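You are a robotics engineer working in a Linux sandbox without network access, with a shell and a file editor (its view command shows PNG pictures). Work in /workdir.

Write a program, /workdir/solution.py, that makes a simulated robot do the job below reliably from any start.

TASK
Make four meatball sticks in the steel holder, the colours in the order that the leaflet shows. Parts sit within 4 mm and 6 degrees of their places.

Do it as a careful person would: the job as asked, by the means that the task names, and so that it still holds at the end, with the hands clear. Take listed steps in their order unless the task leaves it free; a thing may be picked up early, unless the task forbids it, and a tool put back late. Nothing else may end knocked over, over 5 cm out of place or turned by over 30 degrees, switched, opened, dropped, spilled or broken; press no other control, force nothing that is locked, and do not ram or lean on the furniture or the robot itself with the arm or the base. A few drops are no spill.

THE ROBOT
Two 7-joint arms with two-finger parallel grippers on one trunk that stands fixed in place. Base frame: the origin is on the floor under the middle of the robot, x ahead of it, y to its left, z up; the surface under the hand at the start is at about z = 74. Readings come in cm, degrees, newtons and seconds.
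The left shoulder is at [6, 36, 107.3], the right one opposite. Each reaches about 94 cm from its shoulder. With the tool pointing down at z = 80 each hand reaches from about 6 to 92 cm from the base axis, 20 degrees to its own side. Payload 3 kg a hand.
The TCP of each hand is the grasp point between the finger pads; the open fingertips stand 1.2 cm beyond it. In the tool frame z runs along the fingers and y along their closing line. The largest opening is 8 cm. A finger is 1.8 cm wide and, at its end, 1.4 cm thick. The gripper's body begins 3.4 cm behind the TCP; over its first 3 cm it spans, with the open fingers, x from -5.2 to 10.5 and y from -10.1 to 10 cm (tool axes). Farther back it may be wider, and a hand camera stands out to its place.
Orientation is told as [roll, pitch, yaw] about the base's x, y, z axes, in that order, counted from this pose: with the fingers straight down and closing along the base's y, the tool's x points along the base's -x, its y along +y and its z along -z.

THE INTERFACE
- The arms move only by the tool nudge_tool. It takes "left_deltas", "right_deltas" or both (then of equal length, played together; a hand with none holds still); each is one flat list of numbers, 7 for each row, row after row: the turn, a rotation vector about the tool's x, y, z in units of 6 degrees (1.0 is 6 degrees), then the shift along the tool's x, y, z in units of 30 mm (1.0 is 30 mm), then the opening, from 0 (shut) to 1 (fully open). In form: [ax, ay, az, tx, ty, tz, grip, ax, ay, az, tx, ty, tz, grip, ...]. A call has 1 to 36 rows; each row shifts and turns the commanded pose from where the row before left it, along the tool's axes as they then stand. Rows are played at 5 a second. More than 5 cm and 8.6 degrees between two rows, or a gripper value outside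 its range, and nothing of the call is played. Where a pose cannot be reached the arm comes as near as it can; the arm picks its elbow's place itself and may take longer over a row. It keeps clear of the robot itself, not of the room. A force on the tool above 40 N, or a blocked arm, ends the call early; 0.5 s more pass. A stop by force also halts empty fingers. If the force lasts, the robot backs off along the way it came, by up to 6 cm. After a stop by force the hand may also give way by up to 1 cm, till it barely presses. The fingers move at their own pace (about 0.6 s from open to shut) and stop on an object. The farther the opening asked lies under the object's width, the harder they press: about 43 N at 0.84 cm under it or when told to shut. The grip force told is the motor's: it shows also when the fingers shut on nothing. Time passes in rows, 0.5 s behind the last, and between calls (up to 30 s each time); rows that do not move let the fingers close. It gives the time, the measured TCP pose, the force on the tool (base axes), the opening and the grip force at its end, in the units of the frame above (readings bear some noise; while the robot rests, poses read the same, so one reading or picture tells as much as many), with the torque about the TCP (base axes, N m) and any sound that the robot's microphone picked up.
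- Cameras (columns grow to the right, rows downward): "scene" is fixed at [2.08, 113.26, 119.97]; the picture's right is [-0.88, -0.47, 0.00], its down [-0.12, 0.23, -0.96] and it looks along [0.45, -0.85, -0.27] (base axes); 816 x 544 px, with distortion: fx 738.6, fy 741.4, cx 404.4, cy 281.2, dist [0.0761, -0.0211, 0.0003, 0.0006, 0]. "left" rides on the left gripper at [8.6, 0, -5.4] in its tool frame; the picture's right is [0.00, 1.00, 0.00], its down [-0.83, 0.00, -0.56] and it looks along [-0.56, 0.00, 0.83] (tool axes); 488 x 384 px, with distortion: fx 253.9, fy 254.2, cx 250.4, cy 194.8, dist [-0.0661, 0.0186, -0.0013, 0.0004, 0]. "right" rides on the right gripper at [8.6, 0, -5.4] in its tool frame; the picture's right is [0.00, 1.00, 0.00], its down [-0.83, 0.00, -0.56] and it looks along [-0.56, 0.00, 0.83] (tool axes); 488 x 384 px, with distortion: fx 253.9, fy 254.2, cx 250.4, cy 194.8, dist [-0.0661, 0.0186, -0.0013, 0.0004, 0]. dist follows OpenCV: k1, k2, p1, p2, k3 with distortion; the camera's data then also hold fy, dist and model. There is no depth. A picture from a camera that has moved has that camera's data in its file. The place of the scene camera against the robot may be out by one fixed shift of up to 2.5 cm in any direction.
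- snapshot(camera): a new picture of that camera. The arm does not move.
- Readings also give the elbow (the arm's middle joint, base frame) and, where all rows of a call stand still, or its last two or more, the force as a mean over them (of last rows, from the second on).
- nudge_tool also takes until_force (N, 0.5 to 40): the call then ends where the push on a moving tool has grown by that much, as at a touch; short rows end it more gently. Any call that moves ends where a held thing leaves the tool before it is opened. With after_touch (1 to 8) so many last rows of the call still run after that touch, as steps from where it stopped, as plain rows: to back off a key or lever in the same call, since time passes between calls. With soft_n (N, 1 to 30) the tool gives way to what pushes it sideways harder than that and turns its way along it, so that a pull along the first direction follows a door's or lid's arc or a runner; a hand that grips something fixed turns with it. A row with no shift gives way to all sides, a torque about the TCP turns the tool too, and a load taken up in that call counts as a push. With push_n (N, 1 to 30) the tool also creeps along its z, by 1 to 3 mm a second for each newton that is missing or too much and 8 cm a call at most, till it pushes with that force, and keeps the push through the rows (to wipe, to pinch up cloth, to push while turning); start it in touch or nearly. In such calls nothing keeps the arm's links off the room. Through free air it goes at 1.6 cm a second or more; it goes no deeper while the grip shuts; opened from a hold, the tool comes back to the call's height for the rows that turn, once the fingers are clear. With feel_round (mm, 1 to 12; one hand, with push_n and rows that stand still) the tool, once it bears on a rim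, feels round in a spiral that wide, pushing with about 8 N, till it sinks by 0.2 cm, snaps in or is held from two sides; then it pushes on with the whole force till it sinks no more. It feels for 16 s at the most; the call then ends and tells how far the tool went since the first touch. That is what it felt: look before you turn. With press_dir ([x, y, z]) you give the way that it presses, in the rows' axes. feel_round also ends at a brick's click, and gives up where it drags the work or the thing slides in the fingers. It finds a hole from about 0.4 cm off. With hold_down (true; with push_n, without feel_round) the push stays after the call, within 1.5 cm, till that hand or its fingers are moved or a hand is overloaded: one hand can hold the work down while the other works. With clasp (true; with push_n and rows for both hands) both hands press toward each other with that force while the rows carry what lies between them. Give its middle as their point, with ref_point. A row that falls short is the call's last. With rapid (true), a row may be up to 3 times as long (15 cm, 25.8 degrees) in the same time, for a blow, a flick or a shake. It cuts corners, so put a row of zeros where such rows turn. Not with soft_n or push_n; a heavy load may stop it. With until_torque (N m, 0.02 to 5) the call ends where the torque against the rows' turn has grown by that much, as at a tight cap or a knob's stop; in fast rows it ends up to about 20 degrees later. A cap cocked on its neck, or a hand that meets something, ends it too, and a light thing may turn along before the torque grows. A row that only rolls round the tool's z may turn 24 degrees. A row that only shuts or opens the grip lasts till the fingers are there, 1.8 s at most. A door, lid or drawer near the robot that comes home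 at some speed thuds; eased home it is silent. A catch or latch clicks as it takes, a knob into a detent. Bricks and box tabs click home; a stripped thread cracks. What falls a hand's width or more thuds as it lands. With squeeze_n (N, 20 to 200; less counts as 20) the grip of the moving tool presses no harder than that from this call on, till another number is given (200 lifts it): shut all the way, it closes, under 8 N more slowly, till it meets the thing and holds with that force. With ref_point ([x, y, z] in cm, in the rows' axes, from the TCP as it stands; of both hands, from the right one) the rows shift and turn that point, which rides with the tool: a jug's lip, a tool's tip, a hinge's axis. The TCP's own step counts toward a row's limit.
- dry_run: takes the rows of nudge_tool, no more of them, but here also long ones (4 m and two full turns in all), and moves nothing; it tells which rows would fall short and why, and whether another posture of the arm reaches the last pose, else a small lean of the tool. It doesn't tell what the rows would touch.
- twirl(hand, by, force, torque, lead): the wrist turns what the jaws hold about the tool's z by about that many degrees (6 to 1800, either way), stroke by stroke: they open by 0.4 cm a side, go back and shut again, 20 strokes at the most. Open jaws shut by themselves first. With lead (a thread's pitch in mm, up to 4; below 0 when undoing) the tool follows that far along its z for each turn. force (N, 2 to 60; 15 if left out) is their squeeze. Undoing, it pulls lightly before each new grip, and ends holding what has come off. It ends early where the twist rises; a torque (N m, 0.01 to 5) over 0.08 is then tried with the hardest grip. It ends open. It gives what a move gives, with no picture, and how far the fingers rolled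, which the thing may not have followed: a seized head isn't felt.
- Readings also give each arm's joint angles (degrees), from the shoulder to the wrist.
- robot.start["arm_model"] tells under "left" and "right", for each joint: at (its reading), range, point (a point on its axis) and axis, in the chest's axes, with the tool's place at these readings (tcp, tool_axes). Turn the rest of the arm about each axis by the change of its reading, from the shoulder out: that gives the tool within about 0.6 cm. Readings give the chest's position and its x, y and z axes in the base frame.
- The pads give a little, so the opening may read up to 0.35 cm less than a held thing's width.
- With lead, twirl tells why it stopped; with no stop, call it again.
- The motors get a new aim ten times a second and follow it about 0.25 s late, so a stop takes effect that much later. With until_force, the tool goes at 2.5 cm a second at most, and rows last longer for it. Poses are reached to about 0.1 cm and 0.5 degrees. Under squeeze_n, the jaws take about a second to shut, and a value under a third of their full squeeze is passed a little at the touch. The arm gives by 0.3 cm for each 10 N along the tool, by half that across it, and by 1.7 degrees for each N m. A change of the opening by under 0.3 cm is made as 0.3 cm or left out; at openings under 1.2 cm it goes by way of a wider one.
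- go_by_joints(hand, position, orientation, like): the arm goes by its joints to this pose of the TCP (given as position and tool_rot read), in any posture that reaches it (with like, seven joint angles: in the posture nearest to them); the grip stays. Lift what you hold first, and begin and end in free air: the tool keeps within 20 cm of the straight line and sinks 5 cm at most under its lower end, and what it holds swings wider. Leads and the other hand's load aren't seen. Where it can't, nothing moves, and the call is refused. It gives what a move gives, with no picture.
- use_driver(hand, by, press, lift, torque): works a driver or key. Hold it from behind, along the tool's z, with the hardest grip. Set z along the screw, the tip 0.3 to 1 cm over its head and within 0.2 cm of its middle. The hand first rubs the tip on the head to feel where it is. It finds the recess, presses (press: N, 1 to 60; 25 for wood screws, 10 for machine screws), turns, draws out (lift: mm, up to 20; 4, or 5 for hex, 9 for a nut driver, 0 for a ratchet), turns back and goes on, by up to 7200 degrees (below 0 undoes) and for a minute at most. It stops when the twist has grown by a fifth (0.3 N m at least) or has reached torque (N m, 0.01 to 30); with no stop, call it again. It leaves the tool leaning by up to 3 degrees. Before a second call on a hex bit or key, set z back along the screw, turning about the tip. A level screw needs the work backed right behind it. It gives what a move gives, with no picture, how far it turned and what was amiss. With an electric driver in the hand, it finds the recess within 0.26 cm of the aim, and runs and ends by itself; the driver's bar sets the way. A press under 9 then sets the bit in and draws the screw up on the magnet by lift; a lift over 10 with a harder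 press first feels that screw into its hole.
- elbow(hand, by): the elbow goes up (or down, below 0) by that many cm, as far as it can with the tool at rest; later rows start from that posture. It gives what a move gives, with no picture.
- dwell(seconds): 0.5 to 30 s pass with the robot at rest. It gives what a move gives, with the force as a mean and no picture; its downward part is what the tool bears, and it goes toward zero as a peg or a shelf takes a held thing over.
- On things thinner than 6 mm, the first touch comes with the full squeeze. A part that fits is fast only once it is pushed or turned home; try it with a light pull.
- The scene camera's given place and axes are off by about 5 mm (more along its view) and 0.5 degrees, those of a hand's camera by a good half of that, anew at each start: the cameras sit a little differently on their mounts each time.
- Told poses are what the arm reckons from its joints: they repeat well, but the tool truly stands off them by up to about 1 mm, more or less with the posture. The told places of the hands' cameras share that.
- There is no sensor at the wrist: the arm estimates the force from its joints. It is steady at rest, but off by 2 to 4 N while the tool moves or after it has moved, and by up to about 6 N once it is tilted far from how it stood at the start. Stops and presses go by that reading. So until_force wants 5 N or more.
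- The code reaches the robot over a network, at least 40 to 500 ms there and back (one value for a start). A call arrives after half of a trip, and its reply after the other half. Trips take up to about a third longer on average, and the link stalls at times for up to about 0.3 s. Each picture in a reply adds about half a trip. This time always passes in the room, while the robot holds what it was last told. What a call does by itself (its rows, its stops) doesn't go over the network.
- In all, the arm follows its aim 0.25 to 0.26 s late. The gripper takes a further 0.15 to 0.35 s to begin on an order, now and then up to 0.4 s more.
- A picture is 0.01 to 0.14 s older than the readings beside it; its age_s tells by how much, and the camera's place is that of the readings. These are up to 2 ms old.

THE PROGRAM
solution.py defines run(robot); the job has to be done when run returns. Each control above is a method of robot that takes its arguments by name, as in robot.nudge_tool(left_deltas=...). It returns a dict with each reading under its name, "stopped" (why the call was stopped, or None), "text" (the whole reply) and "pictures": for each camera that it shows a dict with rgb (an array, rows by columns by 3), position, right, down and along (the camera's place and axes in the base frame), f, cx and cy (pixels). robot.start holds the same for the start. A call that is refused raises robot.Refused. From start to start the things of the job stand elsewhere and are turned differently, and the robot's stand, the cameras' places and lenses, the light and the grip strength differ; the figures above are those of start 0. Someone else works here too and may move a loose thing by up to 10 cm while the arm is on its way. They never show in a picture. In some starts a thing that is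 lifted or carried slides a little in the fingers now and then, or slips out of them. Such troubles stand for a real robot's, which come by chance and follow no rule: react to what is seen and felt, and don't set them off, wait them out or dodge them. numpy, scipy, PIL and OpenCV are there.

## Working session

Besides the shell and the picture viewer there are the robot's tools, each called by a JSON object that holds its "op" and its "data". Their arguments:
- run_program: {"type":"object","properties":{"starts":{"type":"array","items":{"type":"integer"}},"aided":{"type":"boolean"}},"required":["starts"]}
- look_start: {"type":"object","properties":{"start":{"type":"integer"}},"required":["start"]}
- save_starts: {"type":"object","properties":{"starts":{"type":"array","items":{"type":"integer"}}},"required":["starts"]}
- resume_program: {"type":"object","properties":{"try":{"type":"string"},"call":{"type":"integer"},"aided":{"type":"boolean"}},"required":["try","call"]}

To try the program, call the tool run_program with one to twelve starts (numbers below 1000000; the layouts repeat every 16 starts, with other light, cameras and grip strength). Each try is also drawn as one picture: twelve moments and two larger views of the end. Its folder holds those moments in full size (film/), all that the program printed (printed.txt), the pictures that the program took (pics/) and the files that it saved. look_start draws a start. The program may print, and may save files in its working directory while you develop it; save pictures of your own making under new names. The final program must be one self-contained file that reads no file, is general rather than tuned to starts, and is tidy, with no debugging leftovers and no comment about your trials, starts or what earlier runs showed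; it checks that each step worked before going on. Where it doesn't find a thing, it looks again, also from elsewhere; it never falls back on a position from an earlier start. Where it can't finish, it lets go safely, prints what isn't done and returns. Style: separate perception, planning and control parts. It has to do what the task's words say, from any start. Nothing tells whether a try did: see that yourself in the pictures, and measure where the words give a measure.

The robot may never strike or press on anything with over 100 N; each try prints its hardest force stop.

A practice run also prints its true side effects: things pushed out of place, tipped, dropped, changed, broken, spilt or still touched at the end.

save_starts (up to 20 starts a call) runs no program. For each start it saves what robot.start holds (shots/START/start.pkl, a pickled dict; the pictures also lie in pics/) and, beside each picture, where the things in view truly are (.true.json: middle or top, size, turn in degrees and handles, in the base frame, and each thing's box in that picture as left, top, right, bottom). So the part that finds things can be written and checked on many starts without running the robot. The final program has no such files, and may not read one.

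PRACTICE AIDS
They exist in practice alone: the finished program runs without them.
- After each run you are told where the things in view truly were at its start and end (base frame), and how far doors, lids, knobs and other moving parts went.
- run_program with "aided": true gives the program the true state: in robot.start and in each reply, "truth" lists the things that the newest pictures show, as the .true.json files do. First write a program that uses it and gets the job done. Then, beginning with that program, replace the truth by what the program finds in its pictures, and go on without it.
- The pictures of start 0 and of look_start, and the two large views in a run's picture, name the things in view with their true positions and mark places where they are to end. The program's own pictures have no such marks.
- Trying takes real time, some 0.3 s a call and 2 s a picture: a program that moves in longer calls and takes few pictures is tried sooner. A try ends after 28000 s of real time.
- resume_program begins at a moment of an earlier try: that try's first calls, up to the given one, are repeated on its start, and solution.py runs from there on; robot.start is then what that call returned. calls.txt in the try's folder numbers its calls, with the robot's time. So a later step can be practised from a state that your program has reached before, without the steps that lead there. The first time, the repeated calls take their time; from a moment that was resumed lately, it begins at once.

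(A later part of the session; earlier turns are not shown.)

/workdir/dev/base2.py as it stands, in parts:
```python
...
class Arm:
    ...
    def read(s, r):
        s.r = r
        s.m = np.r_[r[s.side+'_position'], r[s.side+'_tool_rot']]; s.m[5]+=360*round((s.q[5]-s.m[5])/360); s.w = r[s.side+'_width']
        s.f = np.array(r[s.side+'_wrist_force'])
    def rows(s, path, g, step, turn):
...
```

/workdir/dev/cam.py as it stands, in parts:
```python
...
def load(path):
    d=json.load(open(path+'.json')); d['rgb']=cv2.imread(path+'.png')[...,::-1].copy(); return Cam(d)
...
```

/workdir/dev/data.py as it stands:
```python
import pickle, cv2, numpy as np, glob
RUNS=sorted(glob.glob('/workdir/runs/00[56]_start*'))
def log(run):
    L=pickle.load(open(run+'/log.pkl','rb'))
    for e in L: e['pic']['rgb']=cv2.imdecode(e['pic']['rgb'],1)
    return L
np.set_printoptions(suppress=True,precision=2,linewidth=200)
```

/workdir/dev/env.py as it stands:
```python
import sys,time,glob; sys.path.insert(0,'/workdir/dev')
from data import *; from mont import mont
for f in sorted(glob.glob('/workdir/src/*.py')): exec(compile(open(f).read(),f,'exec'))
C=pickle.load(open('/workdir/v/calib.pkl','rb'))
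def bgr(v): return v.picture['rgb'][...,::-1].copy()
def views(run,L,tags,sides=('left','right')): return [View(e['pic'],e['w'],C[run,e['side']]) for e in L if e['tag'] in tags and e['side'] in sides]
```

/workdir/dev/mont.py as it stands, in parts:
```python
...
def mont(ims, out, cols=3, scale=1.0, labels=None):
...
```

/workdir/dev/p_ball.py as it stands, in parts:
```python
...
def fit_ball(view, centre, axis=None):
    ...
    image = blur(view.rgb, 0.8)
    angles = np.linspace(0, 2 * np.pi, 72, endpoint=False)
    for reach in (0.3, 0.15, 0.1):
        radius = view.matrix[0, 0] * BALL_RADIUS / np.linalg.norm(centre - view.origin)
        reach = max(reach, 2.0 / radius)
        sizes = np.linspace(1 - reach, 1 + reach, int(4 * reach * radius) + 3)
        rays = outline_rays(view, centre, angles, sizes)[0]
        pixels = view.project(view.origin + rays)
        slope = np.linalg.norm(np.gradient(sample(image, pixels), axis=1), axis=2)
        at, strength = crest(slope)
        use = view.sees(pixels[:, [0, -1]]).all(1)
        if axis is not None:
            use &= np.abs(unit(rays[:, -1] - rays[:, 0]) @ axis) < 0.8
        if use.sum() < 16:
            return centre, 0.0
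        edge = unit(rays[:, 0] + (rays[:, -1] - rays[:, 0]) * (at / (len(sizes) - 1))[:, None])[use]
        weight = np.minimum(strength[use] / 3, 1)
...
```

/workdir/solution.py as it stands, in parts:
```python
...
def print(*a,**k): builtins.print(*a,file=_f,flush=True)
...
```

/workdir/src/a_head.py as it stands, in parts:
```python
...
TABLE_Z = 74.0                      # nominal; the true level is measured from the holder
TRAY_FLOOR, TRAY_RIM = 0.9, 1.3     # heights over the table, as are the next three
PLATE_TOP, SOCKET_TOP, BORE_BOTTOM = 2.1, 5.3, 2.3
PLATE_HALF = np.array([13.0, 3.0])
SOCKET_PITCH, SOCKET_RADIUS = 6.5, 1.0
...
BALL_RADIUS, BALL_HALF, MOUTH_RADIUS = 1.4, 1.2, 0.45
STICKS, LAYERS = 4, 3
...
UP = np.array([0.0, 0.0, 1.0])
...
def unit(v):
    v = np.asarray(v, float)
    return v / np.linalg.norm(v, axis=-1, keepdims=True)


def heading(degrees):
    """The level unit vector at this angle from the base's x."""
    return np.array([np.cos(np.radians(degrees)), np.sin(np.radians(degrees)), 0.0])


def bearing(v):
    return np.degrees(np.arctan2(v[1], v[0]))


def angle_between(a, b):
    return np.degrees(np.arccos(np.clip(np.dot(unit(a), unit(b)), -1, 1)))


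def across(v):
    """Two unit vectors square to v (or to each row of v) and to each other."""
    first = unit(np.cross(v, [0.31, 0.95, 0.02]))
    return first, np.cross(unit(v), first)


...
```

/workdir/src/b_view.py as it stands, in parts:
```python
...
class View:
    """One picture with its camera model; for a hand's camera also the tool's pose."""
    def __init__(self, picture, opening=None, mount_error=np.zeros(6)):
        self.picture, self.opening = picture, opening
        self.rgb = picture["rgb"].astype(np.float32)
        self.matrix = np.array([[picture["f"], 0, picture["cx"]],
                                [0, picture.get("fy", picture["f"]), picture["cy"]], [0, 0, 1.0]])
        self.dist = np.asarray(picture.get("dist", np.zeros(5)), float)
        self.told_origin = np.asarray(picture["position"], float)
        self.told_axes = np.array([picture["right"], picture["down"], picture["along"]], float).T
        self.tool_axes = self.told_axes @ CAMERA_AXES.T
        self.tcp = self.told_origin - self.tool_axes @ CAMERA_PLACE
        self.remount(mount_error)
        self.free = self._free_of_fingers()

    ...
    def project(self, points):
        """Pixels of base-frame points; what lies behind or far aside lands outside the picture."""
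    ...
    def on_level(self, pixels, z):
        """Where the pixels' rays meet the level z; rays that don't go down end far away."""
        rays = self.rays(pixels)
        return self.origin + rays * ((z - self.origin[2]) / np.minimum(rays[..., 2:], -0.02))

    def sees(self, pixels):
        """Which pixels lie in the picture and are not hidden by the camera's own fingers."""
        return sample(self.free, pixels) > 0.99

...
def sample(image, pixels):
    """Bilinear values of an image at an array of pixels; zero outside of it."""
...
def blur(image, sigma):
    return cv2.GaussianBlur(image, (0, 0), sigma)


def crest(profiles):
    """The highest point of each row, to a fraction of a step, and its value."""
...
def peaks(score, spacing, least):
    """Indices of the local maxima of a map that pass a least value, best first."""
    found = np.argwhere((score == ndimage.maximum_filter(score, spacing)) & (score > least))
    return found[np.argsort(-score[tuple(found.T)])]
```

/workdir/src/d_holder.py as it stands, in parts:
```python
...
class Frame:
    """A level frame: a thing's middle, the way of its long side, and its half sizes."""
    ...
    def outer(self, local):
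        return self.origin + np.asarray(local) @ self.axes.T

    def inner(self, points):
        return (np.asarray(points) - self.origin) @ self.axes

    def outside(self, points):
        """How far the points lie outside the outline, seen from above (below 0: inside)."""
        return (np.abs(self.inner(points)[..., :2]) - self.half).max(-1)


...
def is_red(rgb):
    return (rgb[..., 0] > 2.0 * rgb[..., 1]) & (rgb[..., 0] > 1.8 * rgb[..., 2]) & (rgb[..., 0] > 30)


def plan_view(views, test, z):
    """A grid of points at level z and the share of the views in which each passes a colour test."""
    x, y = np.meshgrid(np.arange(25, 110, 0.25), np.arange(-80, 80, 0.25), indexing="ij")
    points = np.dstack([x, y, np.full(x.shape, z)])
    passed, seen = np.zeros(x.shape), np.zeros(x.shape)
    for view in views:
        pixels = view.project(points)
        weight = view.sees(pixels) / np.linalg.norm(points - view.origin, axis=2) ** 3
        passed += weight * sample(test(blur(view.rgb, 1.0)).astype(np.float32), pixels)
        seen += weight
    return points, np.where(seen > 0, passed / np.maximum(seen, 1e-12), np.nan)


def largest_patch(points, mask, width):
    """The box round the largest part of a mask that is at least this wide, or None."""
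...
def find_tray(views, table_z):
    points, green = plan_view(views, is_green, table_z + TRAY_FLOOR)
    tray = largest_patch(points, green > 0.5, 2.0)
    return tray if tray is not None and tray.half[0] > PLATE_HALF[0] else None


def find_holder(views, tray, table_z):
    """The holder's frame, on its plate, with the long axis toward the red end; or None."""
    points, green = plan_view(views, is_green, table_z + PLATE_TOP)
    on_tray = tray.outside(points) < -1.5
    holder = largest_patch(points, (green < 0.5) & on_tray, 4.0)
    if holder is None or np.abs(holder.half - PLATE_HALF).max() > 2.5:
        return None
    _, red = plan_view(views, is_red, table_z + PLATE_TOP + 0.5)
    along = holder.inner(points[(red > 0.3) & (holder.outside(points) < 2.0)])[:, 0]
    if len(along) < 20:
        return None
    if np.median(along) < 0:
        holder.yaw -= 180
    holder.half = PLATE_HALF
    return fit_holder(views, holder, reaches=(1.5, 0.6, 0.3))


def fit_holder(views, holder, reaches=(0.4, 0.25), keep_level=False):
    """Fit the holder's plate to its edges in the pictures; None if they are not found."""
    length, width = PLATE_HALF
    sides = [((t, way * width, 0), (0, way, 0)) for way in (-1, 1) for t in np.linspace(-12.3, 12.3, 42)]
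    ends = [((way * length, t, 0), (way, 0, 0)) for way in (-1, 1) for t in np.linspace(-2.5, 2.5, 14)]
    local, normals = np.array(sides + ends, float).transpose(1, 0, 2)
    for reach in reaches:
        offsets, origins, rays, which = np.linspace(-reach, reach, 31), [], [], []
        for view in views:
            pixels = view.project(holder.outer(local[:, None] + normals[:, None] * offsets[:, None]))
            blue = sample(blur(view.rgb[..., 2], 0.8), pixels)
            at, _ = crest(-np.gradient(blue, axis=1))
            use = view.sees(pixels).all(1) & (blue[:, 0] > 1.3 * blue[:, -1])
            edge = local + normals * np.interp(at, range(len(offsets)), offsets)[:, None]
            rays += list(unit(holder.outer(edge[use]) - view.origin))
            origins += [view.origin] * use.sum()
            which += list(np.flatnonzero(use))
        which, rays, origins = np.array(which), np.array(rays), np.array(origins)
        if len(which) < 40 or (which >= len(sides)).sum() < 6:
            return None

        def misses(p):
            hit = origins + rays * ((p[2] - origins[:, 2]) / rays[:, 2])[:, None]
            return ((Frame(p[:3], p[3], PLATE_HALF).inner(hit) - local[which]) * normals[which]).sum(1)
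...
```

```bash
cd /workdir; cat > src/e_ball.py <<'E'


# ---- balls ---------------------------------------------------------------------------

@dataclass(eq=False)
class Ball:
    centre: np.ndarray
    colour: str
    trust: float = 1.0
    axis: np.ndarray = None
    failures: int = 0


def outline_rays(view, centres, angles, sizes=(1.0,)):
    """Rays (centre, angle, size) that graze balls of these relative sizes at these centres."""
    line = np.atleast_2d(centres) - view.origin
    first, second = across(line)
    ring = (np.cos(angles)[:, None] * first[:, None] + np.sin(angles)[:, None] * second[:, None])
    sine = np.clip(BALL_RADIUS * np.asarray(sizes) / np.linalg.norm(line, axis=1)[:, None], 0, 0.9)
    return (ring[:, :, None] * sine[:, None, :, None]
            + unit(line)[:, None, None] * np.sqrt(1 - sine ** 2)[:, None, :, None])


def ball_likeness(view, centres):
    """For each centre, the share of a ball's outline that is warmer, or darker, within than without."""
    angles = np.linspace(0, 2 * np.pi, 16, endpoint=False)
    pixels = view.project(view.origin + outline_rays(view, centres, angles, (0.65, 1.3)))
    seen = view.sees(pixels).all(2)
    step = np.diff(sample(np.dstack([view.warmth, view.lightness]), pixels), axis=2)[:, :, 0]
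    warmer = (np.tanh(-step[..., 0] / 0.08) * seen).sum(1)
    darker = (np.tanh(step[..., 1] / 0.4) * seen).sum(1)
    return np.maximum(warmer, darker) / np.maximum(seen.sum(1), 0.75 * len(angles))


def fit_ball(view, centre, axis=None, doubt=3.0):
    """Fit a ball's outline near a centre. Gives the centre and the share of the outline found."""
    angles, expected = np.linspace(0, 2 * np.pi, 72, endpoint=False), centre
    for reach in (0.3, 0.15, 0.1):
        radius = view.matrix[0, 0] * BALL_RADIUS / np.linalg.norm(centre - view.origin)
        reach = max(reach, 2.0 / radius)
        sizes = np.linspace(1 - reach, 1 + reach, int(4 * reach * radius) + 3)
        rays = outline_rays(view, centre, angles, sizes)[0]
        pixels = view.project(view.origin + rays)
        slope = np.linalg.norm(np.gradient(sample(view.smooth, pixels), axis=1), axis=2)
        at, strength = crest(slope)
        use = view.sees(pixels[:, [0, -1]]).all(1)
        if axis is not None:
            use &= np.abs(unit(rays[:, -1] - rays[:, 0]) @ axis) < 0.8
        if use.sum() < 16:
            return centre, 0.0
        edge = unit(rays[:, 0] + (rays[:, -1] - rays[:, 0]) * (at / (len(sizes) - 1))[:, None])[use]
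        weight = np.minimum(strength[use] / 3, 1)

        def misses(c):
            gap = np.linalg.norm(np.cross(edge, c - view.origin), axis=1) - BALL_RADIUS
            return gap * radius / BALL_RADIUS

        centre = least_squares(lambda c: np.r_[weight * misses(c), (c - expected) / doubt], centre,
                               loss="cauchy", f_scale=0.4 + reach * radius / 8).x
    hits = (np.abs(misses(centre)) < 0.5 + 0.02 * radius) & (strength[use] > 1.0)
    return centre, hits.sum() / max(use.sum(), 30)


def ball_tint(view, centre):
    """The median colour of a ball's face."""
    rays = outline_rays(view, centre, np.linspace(0, 2 * np.pi, 24), np.linspace(0.2, 0.8, 6))
    pixels = view.project(view.origin + rays.reshape(-1, 3))
    seen = view.sees(pixels)
    return np.median(sample(view.rgb, pixels[seen] if seen.any() else pixels), axis=0)


def spot_balls(view, table_z):
    """Centres of what looks like a loose ball in a picture, with the share of the outline found."""
    height, width = view.free.shape
    pixels = np.dstack(np.meshgrid(np.arange(0, width, 2.5), np.arange(0, height, 2.5)))
    centres = view.on_level(pixels, table_z + BALL_HALF + TRAY_FLOOR / 2)
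    near = np.linalg.norm(centres - view.origin, axis=2) < 58
    score = np.zeros(near.shape)
    if near.any():
        score[near] = ball_likeness(view, centres[near])
    return [(*fit_ball(view, centres[i, j]), score[i, j]) for i, j in peaks(blur(score, 0.8), 7, 0.4)[:40]]
E
python - <<'E'
import re
p='/workdir/src/b_view.py'; s=open(p).read()
s=s.replace('''        self.rgb = picture["rgb"].astype(np.float32)
''','''        self.rgb = picture["rgb"].astype(np.float32)
        self.smooth = blur(self.rgb, 0.8)
        self.warmth = np.log((self.smooth[..., 0] + 12) / (self.smooth[..., 2] + 12))
        self.lightness = np.log(self.smooth.max(2) + 12)
''')
open(p,'w').write(s)
p='/workdir/src/d_holder.py'; s=open(p).read()
s=s.replace("(rgb[..., 0] > 2.0 * rgb[..., 1]) & (rgb[..., 0] > 1.8 * rgb[..., 2])","(rgb[..., 0] > 1.5 * rgb[..., 1]) & (rgb[..., 1] < 1.35 * rgb[..., 2])")
s=s.replace("test(blur(view.rgb, 1.0))","test(view.smooth)").replace("sample(blur(view.rgb[..., 2], 0.8), pixels)","sample(view.smooth, pixels)[..., 2]")
open(p,'w').write(s)
E
python dev/e5.py
cat > dev/f2.py <<'E'
exec(open('/workdir/dev/env.py').read())
from multiprocessing import Pool
def job(run):
    L=log(run); out=[]; miss=[]
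    for k,e in enumerate(L):
        if e['tag'] in('leaflet','shut0'): continue
        v=View(e['pic'],e['w'],C[run,e['side']]); T=[t for t in e['truth'] if 'ball' in t['name']]; got=set()
        for c,q,s in spot_balls(v,74):
            d=[np.linalg.norm(np.cross(unit(c-v.origin),np.array(t['centre'])-v.origin)) for t in T]
            t=T[int(np.argmin(d))] if d and min(d)<0.8 else None
            if t: got.add(id(t))
            out.append(dict(run=run,k=k,tag=e['tag'],c=c,q=q,s=s,s2=ball_likeness(v,c)[0],t=t,tint=ball_tint(v,c),px=v.project(c),o=v.origin))
        for t in T:
            if id(t) not in got and v.sees(v.project(np.array(t['centre']))) and np.linalg.norm(t['centre']-v.origin)<50: miss.append(dict(run=run,k=k,t=t,px=v.project(np.array(t['centre']))))
    return out,miss
R=Pool(8).map(job,RUNS); pickle.dump(R,open('/workdir/v/rows.pkl','wb'))
D=sum((r[0] for r in R),[]); M=sum((r[1] for r in R),[])
tp=[d for d in D if d['t']]; fp=[d for d in D if not d['t']]
print(len(tp),len(fp),len(M))
for n,X in(('tp',tp),('fp',fp)):
    for key in('q','s','s2'): print(n,key,np.percentile([d[key] for d in X],[2,10,50,90,98]))
    print(n,'z',np.percentile([d['c'][2] for d in X],[2,10,50,90,98]))
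for col in('prawn','fish','black'):
    X=np.array([d['tint'] for d in tp if col in d['t']['name']]); print(col,len(X),'R',np.percentile(X[:,0],[0,1,50,99,100]),'R/B',np.percentile(X[:,0]/X[:,2],[0,1,50,99,100]),'G/R',np.percentile(X[:,1]/X[:,0],[0,1,50,99,100]))
E
nproc; time python dev/f2.py
```

```text
_start1 t0 [64.   -0.12] 90 [32.88 12.5 ] tray [64.   -0.12] 90.0 [32.88 12.5 ] H [60.61 -0.03 76.14] 90.03 [60.65 -0.06 75.9 ] 90.10 [60.61  0.09 75.98] 89.71 
_start9 t0 [ 69.38 -15.  ] 90 [33.   12.62] tray [ 69.37 -15.13] 90.0 [32.87 12.37] H [ 65.88 -14.97  76.01] 90.22 [ 65.83 -14.99  75.87] 89.83 [ 65.97 -14.71  75.24] 89.86 
start10 t0 [69.5  -4.88] 90 [33.12 12.75] tray [69.5  -4.88] 90.0 [33.12 12.5 ] H [65.93 -4.8  75.99] 90.07 [66.01 -4.86 75.58] 90.30 [65.81 -4.78 75.98] 89.81 
start14 t0 [64.12 -5.  ] 90 [33.   12.62] tray [64.25 -5.  ] 90.0 [33.  12.5] H [60.73 -4.89 75.98] 89.95 [60.8  -5.   75.67] 90.15 [60.63 -4.95 75.92] 90.08 
start15 t0 [ 63.88 -10.13] 90 [33.12 12.62] tray [ 64.   -10.25] 90.0 [33.  12.5] H [ 60.48 -10.12  76.07] 89.96 [ 60.56 -10.01  75.71] 89.82 [ 60.54 -10.02  76.09] 89.45 
2Traceback (most recent call last):
  File "/workdir/dev/e5.py", line 11, in <module>
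    print(run[-7:],'t0',t0.origin[:2],round(t0.yaw),t0.half,'tray',t.origin[:2],'%.1f'%t.yaw,t.half,'H',h.origin,'%.2f'%h.yaw,end=' ')
                                                                                                        ^^^^^^^^
AttributeError: 'NoneType' object has no attribute 'origin'
multiprocessing.pool.RemoteTraceback: 
"""
Traceback (most recent call last):
  File "/workdir/dev/f2.py", line 14, in job
    if id(t) not in got and v.sees(v.project(np.array(t['centre']))) and np.linalg.norm(t['centre']-v.origin)<50: miss.append(dict(run=run,k=k,t=t,px=v.project(np.array(t['centre']))))
                            ~~~~~~^^^^^^^^^^^^^^^^^^^^^^^^^^^^^^^^^^
  File "/workdir/src/b_view.py", line 61, in sees
    return sample(self.free, pixels) > 0.99
           ~~~~~~^^^^^^^^^^^^^^^^^^^
  File "/workdir/src/b_view.py", line 81, in sample
    return values.reshape(-1, *image.shape[2:])[:count].reshape(*np.shape(pixels)[:-1], *image.shape[2:])
           ~~~~~~~~~~~~~~~~~~~~~~~~~~~~~~~~~~~~~~~~~~~~~~~~~~~~^^^^^^^^^^^^^^^^^^^^^^^^^^^^^^^^^^^^^^^^^^
TypeError: reshape() takes exactly 1 argument (0 given)
"""

The above exception was the direct cause of the following exception:

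Traceback (most recent call last):
  File "/workdir/dev/f2.py", line 16, in <module>
    R=Pool(8).map(job,RUNS); pickle.dump(R,open('/workdir/v/rows.pkl','wb'))
TypeError: reshape() takes exactly 1 argument (0 given)

real	0m2.478s
user	0m3.734s
sys	0m0.860s
```

```bash
cd /workdir; sed -i 's/\[:count\].reshape(\*np.shape(pixels)\[:-1\], \*image.shape\[2:\])/[:count].reshape(np.shape(pixels)[:-1] + image.shape[2:])/' src/b_view.py; sed -i 's/Pool(8)/Pool(2)/' dev/f2.py; time python dev/f2.py
cat > dev/f3.py <<'E'
exec(open('/workdir/dev/env.py').read())
run=RUNS[5]; L=log(run); V=views(run,L,['survey'])
tray=find_tray(V,74); print(tray)
points, green = plan_view(V, is_green, 76.1)
on_tray = tray.outside(points) < -1.5
holder = largest_patch(points, (green < 0.5) & on_tray, 4.0); print(holder)
_, red = plan_view(V, is_red, 76.6)
along = holder.inner(points[(red > 0.3) & (holder.outside(points) < 2.0)])[:, 0]; print(len(along),np.median(along))
ims=[]
for run in (RUNS[5],RUNS[1]):
  L=log(run)
  for v in views(run,L,['holder'],['left'])[:1]:
    ims.append(cv2.resize(bgr(v)[60:170,20:350],None,fx=4,fy=4,interpolation=cv2.INTER_CUBIC))
mont(ims,'/workdir/v/m.png',1)
E
python dev/f3.py
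```

```text
1189 3888 9
tp q [0.51 0.65 0.92 1.   1.  ]
tp s [0.57 0.78 0.99 1.   1.  ]
tp s2 [0.41 0.66 0.99 1.   1.  ]
tp z [69.7  74.38 75.74 76.49 78.58]
fp q [0.   0.29 0.46 0.67 0.93]
fp s [0.42 0.46 0.56 0.77 0.93]
fp s2 [0.   0.23 0.46 0.74 0.98]
fp z [ 59.1   67.3   75.25  80.08 101.83]
prawn 384 R [ 45.18  55.38 146.17 202.44 218.35] R/B [1.1  2.16 3.09 4.25 4.71] G/R [0.53 0.56 0.63 0.86 1.2 ]
fish 431 R [ 36.78  66.44 141.97 197.3  210.2 ] R/B [0.94 1.06 1.2  1.5  1.55] G/R [0.84 0.85 0.96 1.04 1.27]
black 374 R [14.85 21.08 47.91 72.62 76.8 ] R/B [0.88 0.96 1.11 1.46 1.48] G/R [0.85 0.86 1.   1.44 1.69]
Frame(origin=array([ 64.12, -15.25,  74.9 ]), yaw=90.0, half=array([33.  , 12.62]))
Frame(origin=array([ 60.5 , -14.62,  76.1 ]), yaw=90.0, half=array([13.38,  3.  ]))
81 12.625
real	0m49.181s
user	1m30.660s
sys	0m4.594s
```

View /workdir/v/m.png

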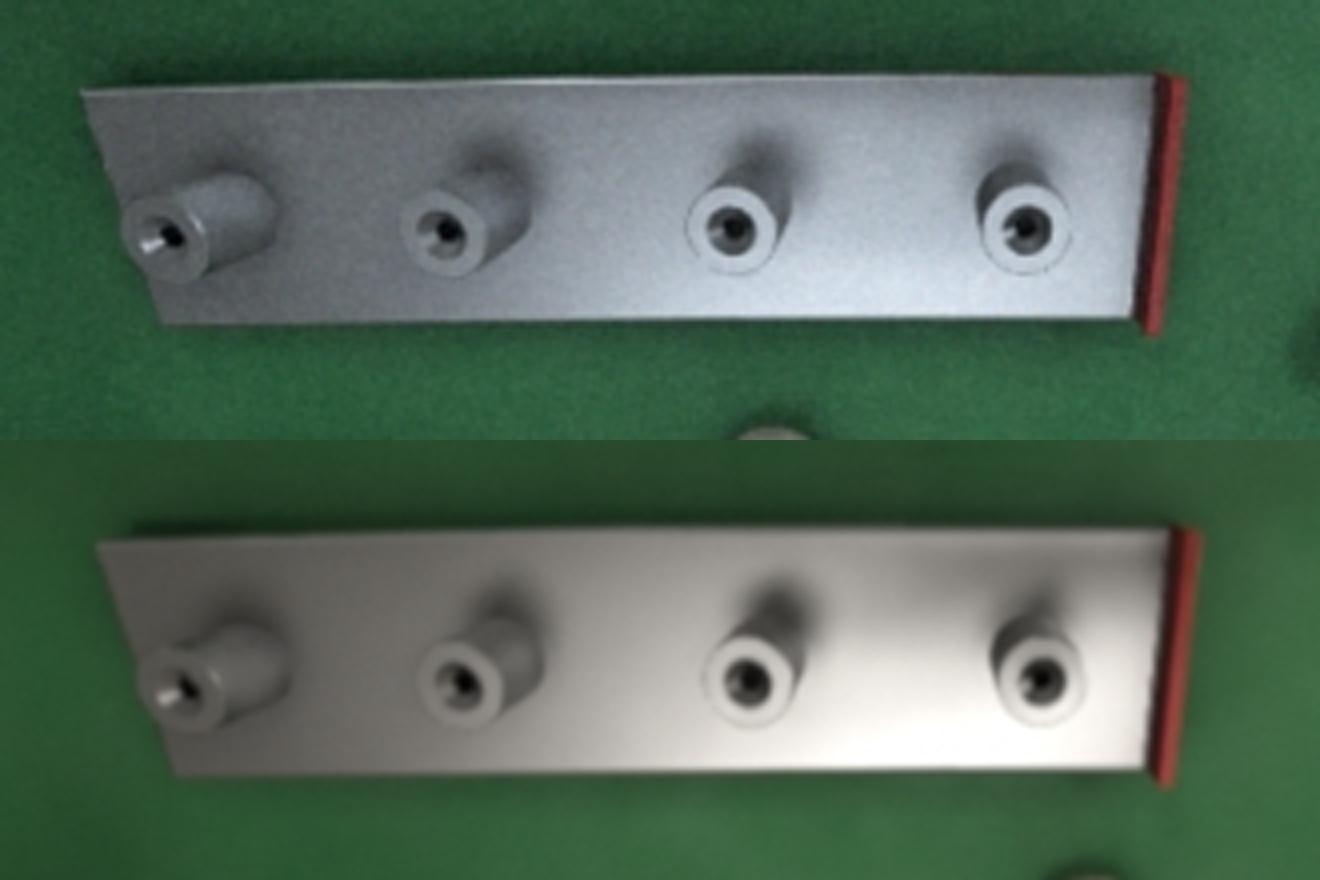

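```bash
cd /workdir; python - <<'E'
p='/workdir/src/d_holder.py'; s=open(p).read()
i=s.index("def find_holder")
s=s[:i]+'''def find_holder(views, tray, table_z):
    """The holder's rough frame, on the table, with the long axis toward the red end; or None."""
    points, green = plan_view(views, is_green, table_z + PLATE_TOP)
    plate = largest_patch(points, (green < 0.5) & (tray.outside(points) < -1.5), 4.0)
    if plate is None or np.abs(plate.half - PLATE_HALF).max() > 2.5:
        return None
    _, red = plan_view(views, is_red, table_z + PLATE_TOP + 0.5)
    along = plate.inner(points[(red > 0.3) & (plate.outside(points) < 2.0)])[:, 0]
    if len(along) < 20:
        return None
    return Frame(np.r_[plate.origin[:2], table_z], plate.yaw - 180 * (np.median(along) < 0), PLATE_HALF)


def socket_place(holder, index, height):
    """A point on a socket's axis, at a height over the table; sockets count from the red end."""
    return holder.outer([((STICKS - 1) / 2 - index) * SOCKET_PITCH, 0, height])


def fit_holder(views, holder):
    """Fit the holder's frame to the dark bores of its empty sockets; None if they are not found."""
    steps = np.arange(-2.0, 2.01, 0.05)
    patch = np.dstack([*np.meshgrid(steps, steps, indexing="ij"), np.zeros((len(steps),) * 2)])
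    within = np.linalg.norm(patch, axis=2) < 1.3
    sightings = []
    for view, index in itertools.product(views, range(STICKS)):
        points = socket_place(holder, index, BORE_TOP) + patch
        pixels = view.project(points)
        if view.sees(pixels[within]).all() and angle_between(view.origin - points[0, 0], UP) < 42:
            light = sample(view.lightness, pixels)
            depth = (blur(light, 7.0) - blur(light, 2.0)) * within
            if depth.max() > 0.15:
                bore = np.average(points, axis=(0, 1), weights=np.maximum(depth - 0.8 * depth.max(), 0))
                sightings.append((index, view.origin, unit(bore - view.origin)))
    if len({index for index, *_ in sightings}) < 3:
        return None

    def misses(p):
        frame = Frame(p[:3], p[3], PLATE_HALF)
        return np.array([np.cross(ray, socket_place(frame, index, BORE_TOP) - origin)
                         for index, origin, ray in sightings])

    best = least_squares(lambda p: np.r_[misses(p).ravel(), 0.2 * (p[2] - holder.origin[2])],
                         np.r_[holder.origin, holder.yaw], loss="soft_l1", f_scale=0.06).x
    return Frame(best[:3], best[3], PLATE_HALF) if np.median(np.linalg.norm(misses(best), axis=1)) < 0.15 else None
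'''
open(p,'w').write(s)
p='/workdir/src/a_head.py'; s=open(p).read()
s=s.replace("PLATE_TOP, SOCKET_TOP, BORE_BOTTOM = 2.1, 5.3, 2.3","PLATE_TOP, SOCKET_TOP, BORE_TOP, BORE_BOTTOM = 2.1, 5.3, 4.8, 2.3").replace("as are the next three","as are the next four")
open(p,'w').write(s)
E
cat > dev/e5.py <<'E'
exec(open('/workdir/dev/env.py').read())
ims=[]; H={}
for run in RUNS:
    L=log(run)
    t=find_tray(views(run,L,['survey']),74); h=find_holder(views(run,L,['survey']),t,74)
    print(run[-7:],'H',h.origin,'%.2f'%h.yaw,end=' ')
    for sd in('left','right'):
        g=fit_holder(views(run,L,['holder'],[sd]),h); print(g.origin,'%.2f'%g.yaw,end=' '); H[run,sd]=(g.origin,g.yaw)
    H[run,'tray']=(t.origin,t.yaw,t.half)
    print()
    v=views(run,L,['holder'],['right'])[0]
    for i in(1,3):
        c=socket_place(g,i,SOCKET_TOP); u=v.project(c).round().astype(int); im=cv2.resize(v.picture['rgb'][u[1]-17:u[1]+18,u[0]-17:u[0]+18,::-1],None,fx=5,fy=5,interpolation=cv2.INTER_CUBIC)
        for r in(1,0.55):
            for p in v.project(c+r*np.array([heading(a) for a in range(0,360,30)])): cv2.circle(im,tuple(((p-u+17)*5+2).round().astype(int)),1,(0,0,255),-1)
        ims.append(im)
mont(ims,'/workdir/v/m.png',8); pickle.dump(H,open('/workdir/v/holders.pkl','wb'))
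E
python dev/e5.py
```

```text
_start1 H [60.62  0.37 74.  ] 90.00 [60.61 -0.03 74.12] 90.12 [60.56  0.09 74.12] 89.78 
_start9 H [ 65.88 -14.5   74.  ] 90.00 [ 65.76 -14.91  74.08] 90.02 [ 65.79 -14.99  74.14] 89.95 
start10 H [66.   -4.38 74.  ] 90.00 [65.87 -4.81 74.06] 90.32 [65.77 -4.78 74.11] 89.99 
start14 H [60.62 -4.5  74.  ] 90.00 [60.71 -4.94 74.06] 90.22 [60.58 -4.98 74.17] 90.13 
start15 H [60.5  -9.62 74.  ] 90.00 [60.52 -9.95 74.07] 89.80 [60.52 -9.97 74.22] 89.59 
start29 H [ 60.5  -14.62  74.  ] 90.00 [ 60.56 -14.93  74.1 ] 89.96 [ 60.73 -15.    74.08] 89.62 
_start5 H [70.75  0.5  74.  ] 90.00 [70.76 -0.03 74.09] 89.96 [70.7   0.09 74.17] 90.02 
_start6 H [60.5  -9.38 74.  ] 90.00 [60.59 -9.94 74.06] 90.33 [60.55 -9.82 74.1 ] 90.15 
```

View /workdir/v/m.png

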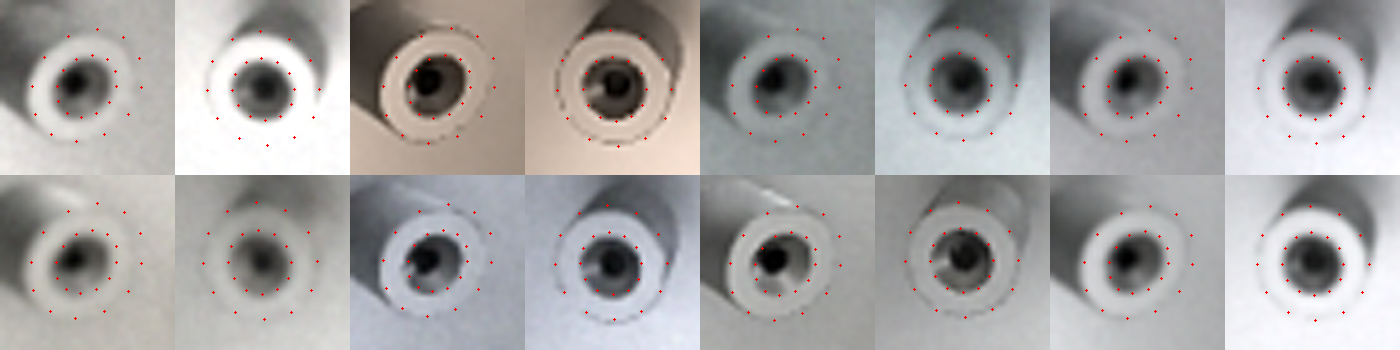

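```bash
cd /workdir; sed -i 's/2.1, 5.3, 4.8, 2.3/2.1, 5.3, 4.9, 2.3/' src/a_head.py; python dev/e5.py >/dev/null; cat > dev/f4.py <<'E'
exec(open('/workdir/dev/env.py').read())
R=pickle.load(open('/workdir/v/rows.pkl','rb')); H=pickle.load(open('/workdir/v/holders.pkl','rb'))
D=sum((r[0] for r in R),[]); Ls={r:log(r) for r in RUNS}
for d in D:
    tray=Frame(*H[d['run'],'tray']); h=Frame(*H[d['run'],'left'],PLATE_HALF)
    ray=d['c']-d['o']; p=d['o']+ray*(76.1-d['o'][2])/ray[2]
    if tray.outside(p)>0: p=d['o']+ray*(75.2-d['o'][2])/ray[2]
    d['p']=p; d['rel']=np.linalg.norm(ray)/np.linalg.norm(p-d['o'])
    top=d['o']+ray*(79-d['o'][2])/ray[2]
    d['ex']=h.outside(p)<0.5 or h.outside(top)<-1.5 or (p[0]>h.origin[0]+19 and abs(p[1]-h.origin[1])<24)
    d['sc']=d['q']*d['s2']
tp=[d for d in D if d['t']]; fp=[d for d in D if not d['t'] and not d['ex']]
print('tp excluded',sum(d['ex'] for d in tp),'rel',np.percentile([d['rel'] for d in tp],[1,5,50,95,99]))
print('pos err',np.percentile([np.linalg.norm(d['p']-d['t']['centre']) for d in tp if d['sc']>.55],[50,90,99,100]))
for th in(.4,.5,.55,.6,.7):
    ok=lambda d:d['sc']>th and abs(d['rel']-1)<.15
    print(th,np.mean([ok(d) for d in tp]),np.mean([ok(d) for d in tp if d['tag']=='survey']),sum(ok(d) for d in fp))
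def crop(d):
    im=Ls[d['run']][d['k']]['pic']['rgb'][...,::-1]; im=cv2.copyMakeBorder(im,60,60,60,60,cv2.BORDER_CONSTANT); u=np.clip(d['px'].round().astype(int),-25,[510,405])+60
    im=cv2.resize(im[u[1]-30:u[1]+30,u[0]-30:u[0]+30],None,fx=2,fy=2); return im
a=sorted([d for d in fp if abs(d['rel']-1)<.15],key=lambda d:-d['sc'])[:24]
b=[d for d in tp if d['sc']<.55 or abs(d['rel']-1)>.15]; b=b[::len(b)//36+1][:36]
mont([crop(d) for d in a+b],'/workdir/v/m.png',12,labels=['%.2f %.2f'%(d['q'],d['s2']) for d in a+b])
E
python dev/f4.py
```

```text
tp excluded 16 rel [0.83 0.95 1.   1.11 1.22]
pos err [0.17 0.38 0.64 0.78]
0.4 0.9100084104289319 0.9287925696594427 32
0.5 0.8654331370899916 0.9071207430340558 14
0.55 0.8435660218671153 0.8854489164086687 8
0.6 0.8124474348191758 0.8730650154798761 7
0.7 0.744322960470984 0.7956656346749226 5
```

View /workdir/v/m.png

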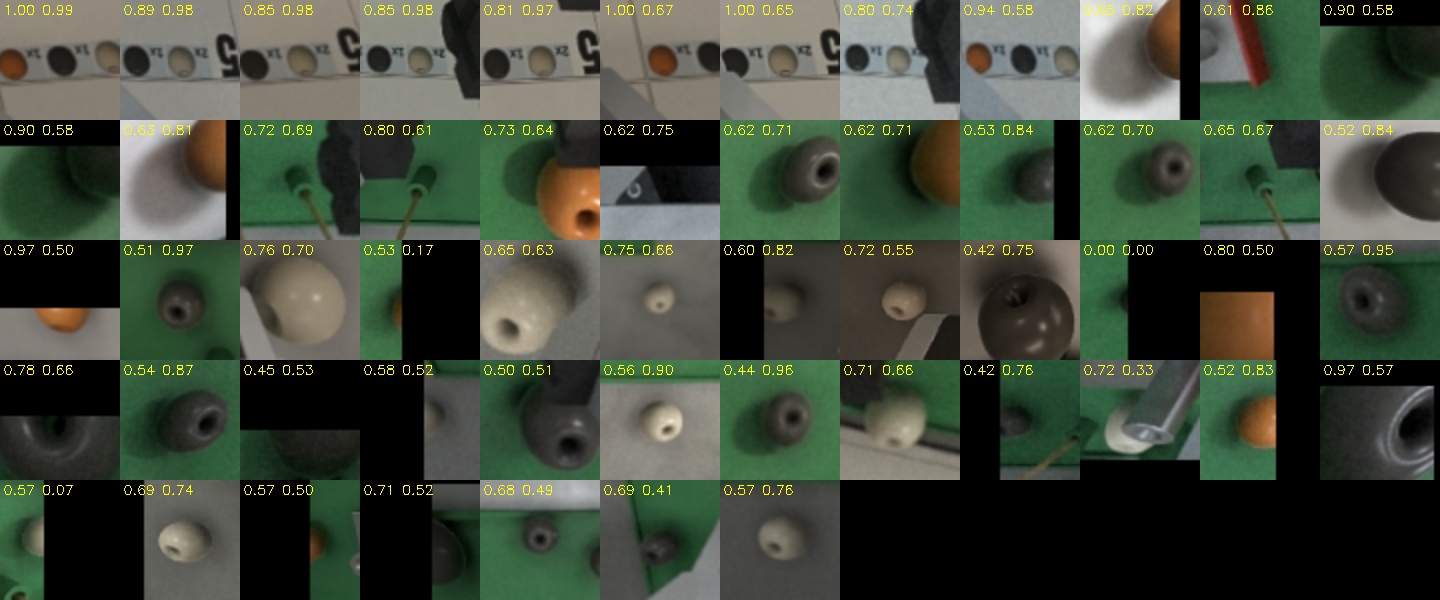

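```bash
cd /workdir; python - <<'E'
p='/workdir/src/b_view.py'; s=open(p).read()
s=s.replace('''        self.warmth = np.log((self.smooth[..., 0] + 12) / (self.smooth[..., 2] + 12))
        self.lightness = np.log(self.smooth.max(2) + 12)
''','''        red, green, blue = np.moveaxis(np.log(self.smooth + 12), 2, 0)
        self.lightness = np.maximum(red, green)
        self.warmth, self.redness = red - blue, red - green
''')
open(p,'w').write(s)
p='/workdir/src/e_ball.py'; s=open(p).read()
s=s.replace("np.dstack([view.warmth, view.lightness])","np.dstack([view.warmth + view.redness, view.lightness])").replace("step[..., 0] / 0.08","step[..., 0] / 0.09")
s=s.replace("    angles, expected = np.linspace(0, 2 * np.pi, 72, endpoint=False), centre\n","    angles, expected = np.linspace(0, 2 * np.pi, 72, endpoint=False), centre\n    image = np.dstack([30 * view.lightness, 60 * view.warmth, 90 * view.redness])\n")
s=s.replace("sample(view.smooth, pixels), axis=1)","sample(image, pixels), axis=1)").replace("strength[use] / 3","strength[use] / 1.5").replace("strength[use] > 1.0","strength[use] > 0.5").replace("7, 0.4)[:40]","7, 0.55)[:30]")
open(p,'w').write(s)
E
time python dev/f2.py; python dev/f4.py
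```

```text
1153 1656 17
tp q [0.68 0.82 0.99 1.   1.  ]
tp s [0.67 0.86 1.   1.   1.  ]
tp s2 [0.5  0.75 1.   1.   1.  ]
tp z [72.86 73.94 75.9  78.07 78.93]
fp q [0.01 0.29 0.46 0.85 1.  ]
fp s [0.58 0.61 0.71 0.92 0.99]
fp s2 [0.   0.37 0.59 0.95 1.  ]
fp z [49.92 59.94 74.3  78.93 89.43]
prawn 368 R [ 57.69  82.02 147.74 202.71 216.34] R/B [1.56 2.55 3.08 4.28 4.57] G/R [0.54 0.55 0.64 0.69 1.05]
fish 416 R [ 43.12  71.52 140.37 194.16 206.63] R/B [1.06 1.06 1.2  1.5  1.55] G/R [0.85 0.85 0.96 1.03 1.21]
black 369 R [19.32 25.62 49.17 73.9  77.95] R/B [0.97 0.98 1.12 1.45 1.52] G/R [0.85 0.85 0.99 1.15 1.32]
tp excluded 14 rel [0.9  0.92 0.99 1.07 1.1 ]
pos err [0.18 0.36 0.54 0.67]
0.4 0.9765828274067649 0.99375 18
0.5 0.9566348655680833 0.984375 3
0.55 0.9470945359930616 0.984375 3
0.6 0.9306157849089333 0.978125 2
0.7 0.8959236773633998 0.940625 2
real	0m33.163s
user	0m59.116s
sys	0m4.732s
```

View /workdir/v/m.png

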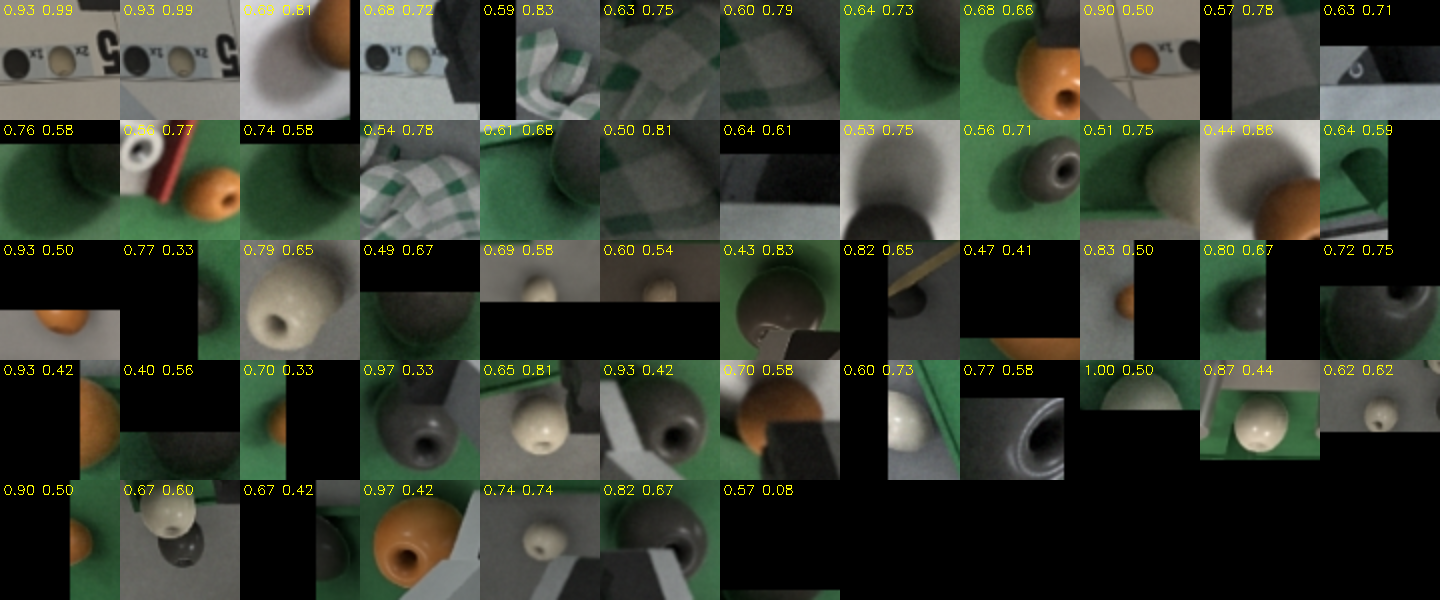

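```bash
cd /workdir; python - <<'E'
p='/workdir/src/e_ball.py'; s=open(p).read()
i=s.index("def ball_tint")
s=s[:i]+'''def face_colours(view, centre, sizes):
    """The median colour over rings round a ball's centre; None where they are all hidden."""
    rays = outline_rays(view, centre, np.linspace(0, 2 * np.pi, 24), sizes)
    pixels = view.project(view.origin + rays.reshape(-1, 3))
    seen = view.sees(pixels)
    return np.median(sample(view.rgb, pixels[seen]), axis=0) if seen.any() else None


def ball_colour(view, centre):
    """Which kind a loose ball is; None if it has the colour of none."""
    face, ground = (face_colours(view, centre, sizes) for sizes in ((0.4, 0.6, 0.8), (1.6, 1.9, 2.2)))
    if face is None or ground is None or face[1] > 1.25 * face[0]:
        return None
    if face[0] > 1.25 * face[1] and face[0] > 1.8 * face[2]:
        return PRAWN
    return FISH if face[0] > 0.8 * ground.max() else BLACK


def resting_place(view, centre, tray, table_z):
    """The point of the line of sight to a ball at which it would rest, on the tray or beside it."""
    pixel = view.project(centre)
    on_tray = view.on_level(pixel, table_z + TRAY_FLOOR + BALL_HALF)
    return on_tray if tray.outside(on_tray) < 0 else view.on_level(pixel, table_z + BALL_HALF)


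def spot_balls(view, tray, holder):
    """The loose balls that one picture shows."""
    table_z, (height, width) = holder.origin[2], view.free.shape
    pixels = np.dstack(np.meshgrid(np.arange(0, width, 2.5), np.arange(0, height, 2.5)))
    centres = view.on_level(pixels, table_z + BALL_HALF + TRAY_FLOOR / 2)
    near = np.linalg.norm(centres - view.origin, axis=2) < 58
    score = np.zeros(near.shape)
    if near.any():
        score[near] = ball_likeness(view, centres[near])
    found = []
    for i, j in peaks(blur(score, 0.8), 7, 0.6)[:24]:
        centre, share = fit_ball(view, centres[i, j])
        place = resting_place(view, centre, tray, table_z)
        nearness = np.linalg.norm(centre - view.origin) / np.linalg.norm(place - view.origin)
        trust = share * ball_likeness(view, centre)[0]
        if trust > 0.55 and abs(nearness - 1) < 0.14 and holder.outside(place) > 0.5:
            found.append(Ball(place, ball_colour(view, centre), trust))
    kept = []
    for ball in sorted(found, key=lambda b: -b.trust):
        if ball.colour and all(np.linalg.norm(ball.centre - b.centre) > 2.3 for b in kept):
            kept.append(ball)
    return kept


def hole_contrast(view, centre, axes):
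    """For each axis, how much darker than its rim the ball's mouth would show in the picture."""
    toward = unit(view.origin - centre)
    facing = axes @ toward
    normals = axes * np.sign(facing)[:, None]
    first, second = across(normals)
    angles = np.linspace(0, 2 * np.pi, 12, endpoint=False)[:, None]
    ring = np.cos(angles) * first[:, None] + np.sin(angles) * second[:, None]
    mouth = centre + (BALL_HALF - 0.05) * normals[:, None]
    pixels = view.project(np.stack([mouth + radius * ring for radius in (0.1, 0.3, 0.72)]))
    light = sample(view.lightness, pixels)
    contrast = np.tanh((light[2] - light[:2].mean(0)) / 0.3).mean(1)
    return contrast * view.sees(pixels).all((0, 2)) * np.clip((np.abs(facing) - 0.1) / 0.25, 0, 1)


def hole_axis(sightings):
    """The upward axis of a ball's hole from (view, centre) pairs, and how clearly it shows."""
    rise = np.linspace(0, 1, 900)
    turn = np.arange(len(rise)) * np.pi * (3 - np.sqrt(5))
    axes = np.c_[np.sqrt(1 - rise ** 2) * np.cos(turn), np.sqrt(1 - rise ** 2) * np.sin(turn), rise]
    contrast = sum(hole_contrast(view, centre, axes) for view, centre in sightings)
    best = axes[contrast.argmax()]
    weights = np.maximum(contrast - 0.85 * contrast.max(), 0) * (np.abs(axes @ best) > 0.9) + 1e-12
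    axis = unit((weights * np.sign(axes @ best)) @ axes)
    return axis * np.sign(axis[2]), contrast.max()
'''
open(p,'w').write(s)
E
cat > dev/f5.py <<'E'
exec(open('/workdir/dev/env.py').read())
H=pickle.load(open('/workdir/v/holders.pkl','rb')); ims=[];lab=[]; E=[]; rat={}; up=[]
for run in RUNS:
    L=log(run); tray=Frame(*H[run,'tray']); h=Frame(*H[run,'left'],PLATE_HALF)
    for e in L:
        if e['tag'] not in('ball','survey'): continue
        v=View(e['pic'],e['w'],C[run,e['side']]); T=[t for t in e['truth'] if 'ball' in t['name']]
        if e['tag']=='survey':
            for b in spot_balls(v,tray,h):
                t=min(T,key=lambda t:np.linalg.norm(t['centre']-b.centre))
                if np.linalg.norm(t['centre']-b.centre)>1: print('false',run[-7:],b); continue
                f,g=(face_colours(v,b.centre,s) for s in((.4,.6,.8),(1.6,1.9,2.2))); rat.setdefault(t['name'],[]).append(f[0]/g.max())
                if b.colour not in t['name']: print('colour',run[-7:],b,t['name'])
            continue
        if not T: continue
        t=min(T,key=lambda t:np.linalg.norm((t['centre']-e['m'][:3])[:2]))
        if np.linalg.norm((t['centre']-e['m'][:3])[:2])>4: continue
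        c,q=fit_ball(v,np.array(t['centre'])+[.2,-.2,0]); p=resting_place(v,c,tray,74)
        f,g=(face_colours(v,c,s) for s in((.4,.6,.8),(1.6,1.9,2.2))); rat.setdefault(t['name'],[]).append(f[0]/g.max())
        ax,cl=hole_axis([(v,c)]); tilt=angle_between(ax,UP); tt=min(t['tilt'],180-t['tilt'])
        if tt<10: E.append(np.r_[p-t['centre'],c-t['centre'],q]); up.append((tilt,cl))
        if tt>10 or tilt>15 or cl<.4:
            u=v.project(c); im=bgr(v); cv2.circle(im,tuple(v.project(c+1.15*ax*np.sign(ax@(v.origin-c))).round().astype(int)),2,(0,0,255),-1)
            u=u.round().astype(int); im=cv2.copyMakeBorder(im,40,40,40,40,0)[u[1]:u[1]+80,u[0]:u[0]+80]; ims.append(cv2.resize(im,None,fx=1.5,fy=1.5)); lab.append('%d:%d %d %.1f'%(tt,tilt,bearing(ax),cl))
E=np.array(E); print(len(E),E.mean(0),E.std(0),np.abs(E).max(0),E[:,-1].min())
up=np.array(up); print(np.percentile(up,[0,2,50,90,98,100],axis=0).T)
for k,r in rat.items(): print(k,np.percentile(r,[0,1,50,99,100]))
mont(ims[:72],'/workdir/v/m.png',12,labels=lab)
E
time python dev/f5.py
```

```text
105 [ 0.01  0.06 -0.   -0.06  0.07  0.14  0.94] [0.1  0.07 0.01 0.24 0.1  0.37 0.07] [0.32 0.26 0.1  0.59 0.39 0.91 1.  ] 0.7361111111111112
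[[ 1.6   1.87  5.52  7.78  9.29 10.33]
 [ 0.94  0.96  0.99  1.    1.    1.  ]]
pierced prawn ball [0.69 0.88 1.45 1.87 1.89]
pierced black meatball [0.2  0.22 0.52 0.63 0.65]
pierced fish ball [0.99 1.02 1.52 1.78 1.8 ]
real	0m12.739s
user	0m12.228s
sys	0m0.938s
```

View /workdir/v/m.png

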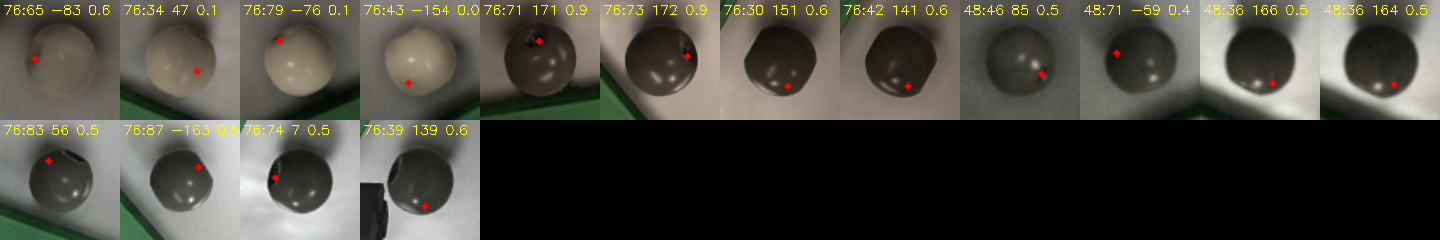

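```bash
cd /workdir; cat > dev/f6.py <<'E'
exec(open('/workdir/dev/env.py').read())
H=pickle.load(open('/workdir/v/holders.pkl','rb')); ims=[]
for run in RUNS[:6]:
    L=log(run); h=H[run,'left'][0]
    v=views(run,L,['leaflet'],['left'])[1]
    u,w=np.meshgrid(np.arange(-18,18,.075),np.arange(18,-3,-.075))
    P=h+[22.7,0,0]+u[...,None]*[0,-1,0]+w[...,None]*[.5,0,.866]
    ims.append(sample(v.rgb,v.project(P))[...,::-1].astype(np.uint8))
mont(ims,'/workdir/v/m.png',3)
E
python dev/f6.py
```

```text
(no output)
```

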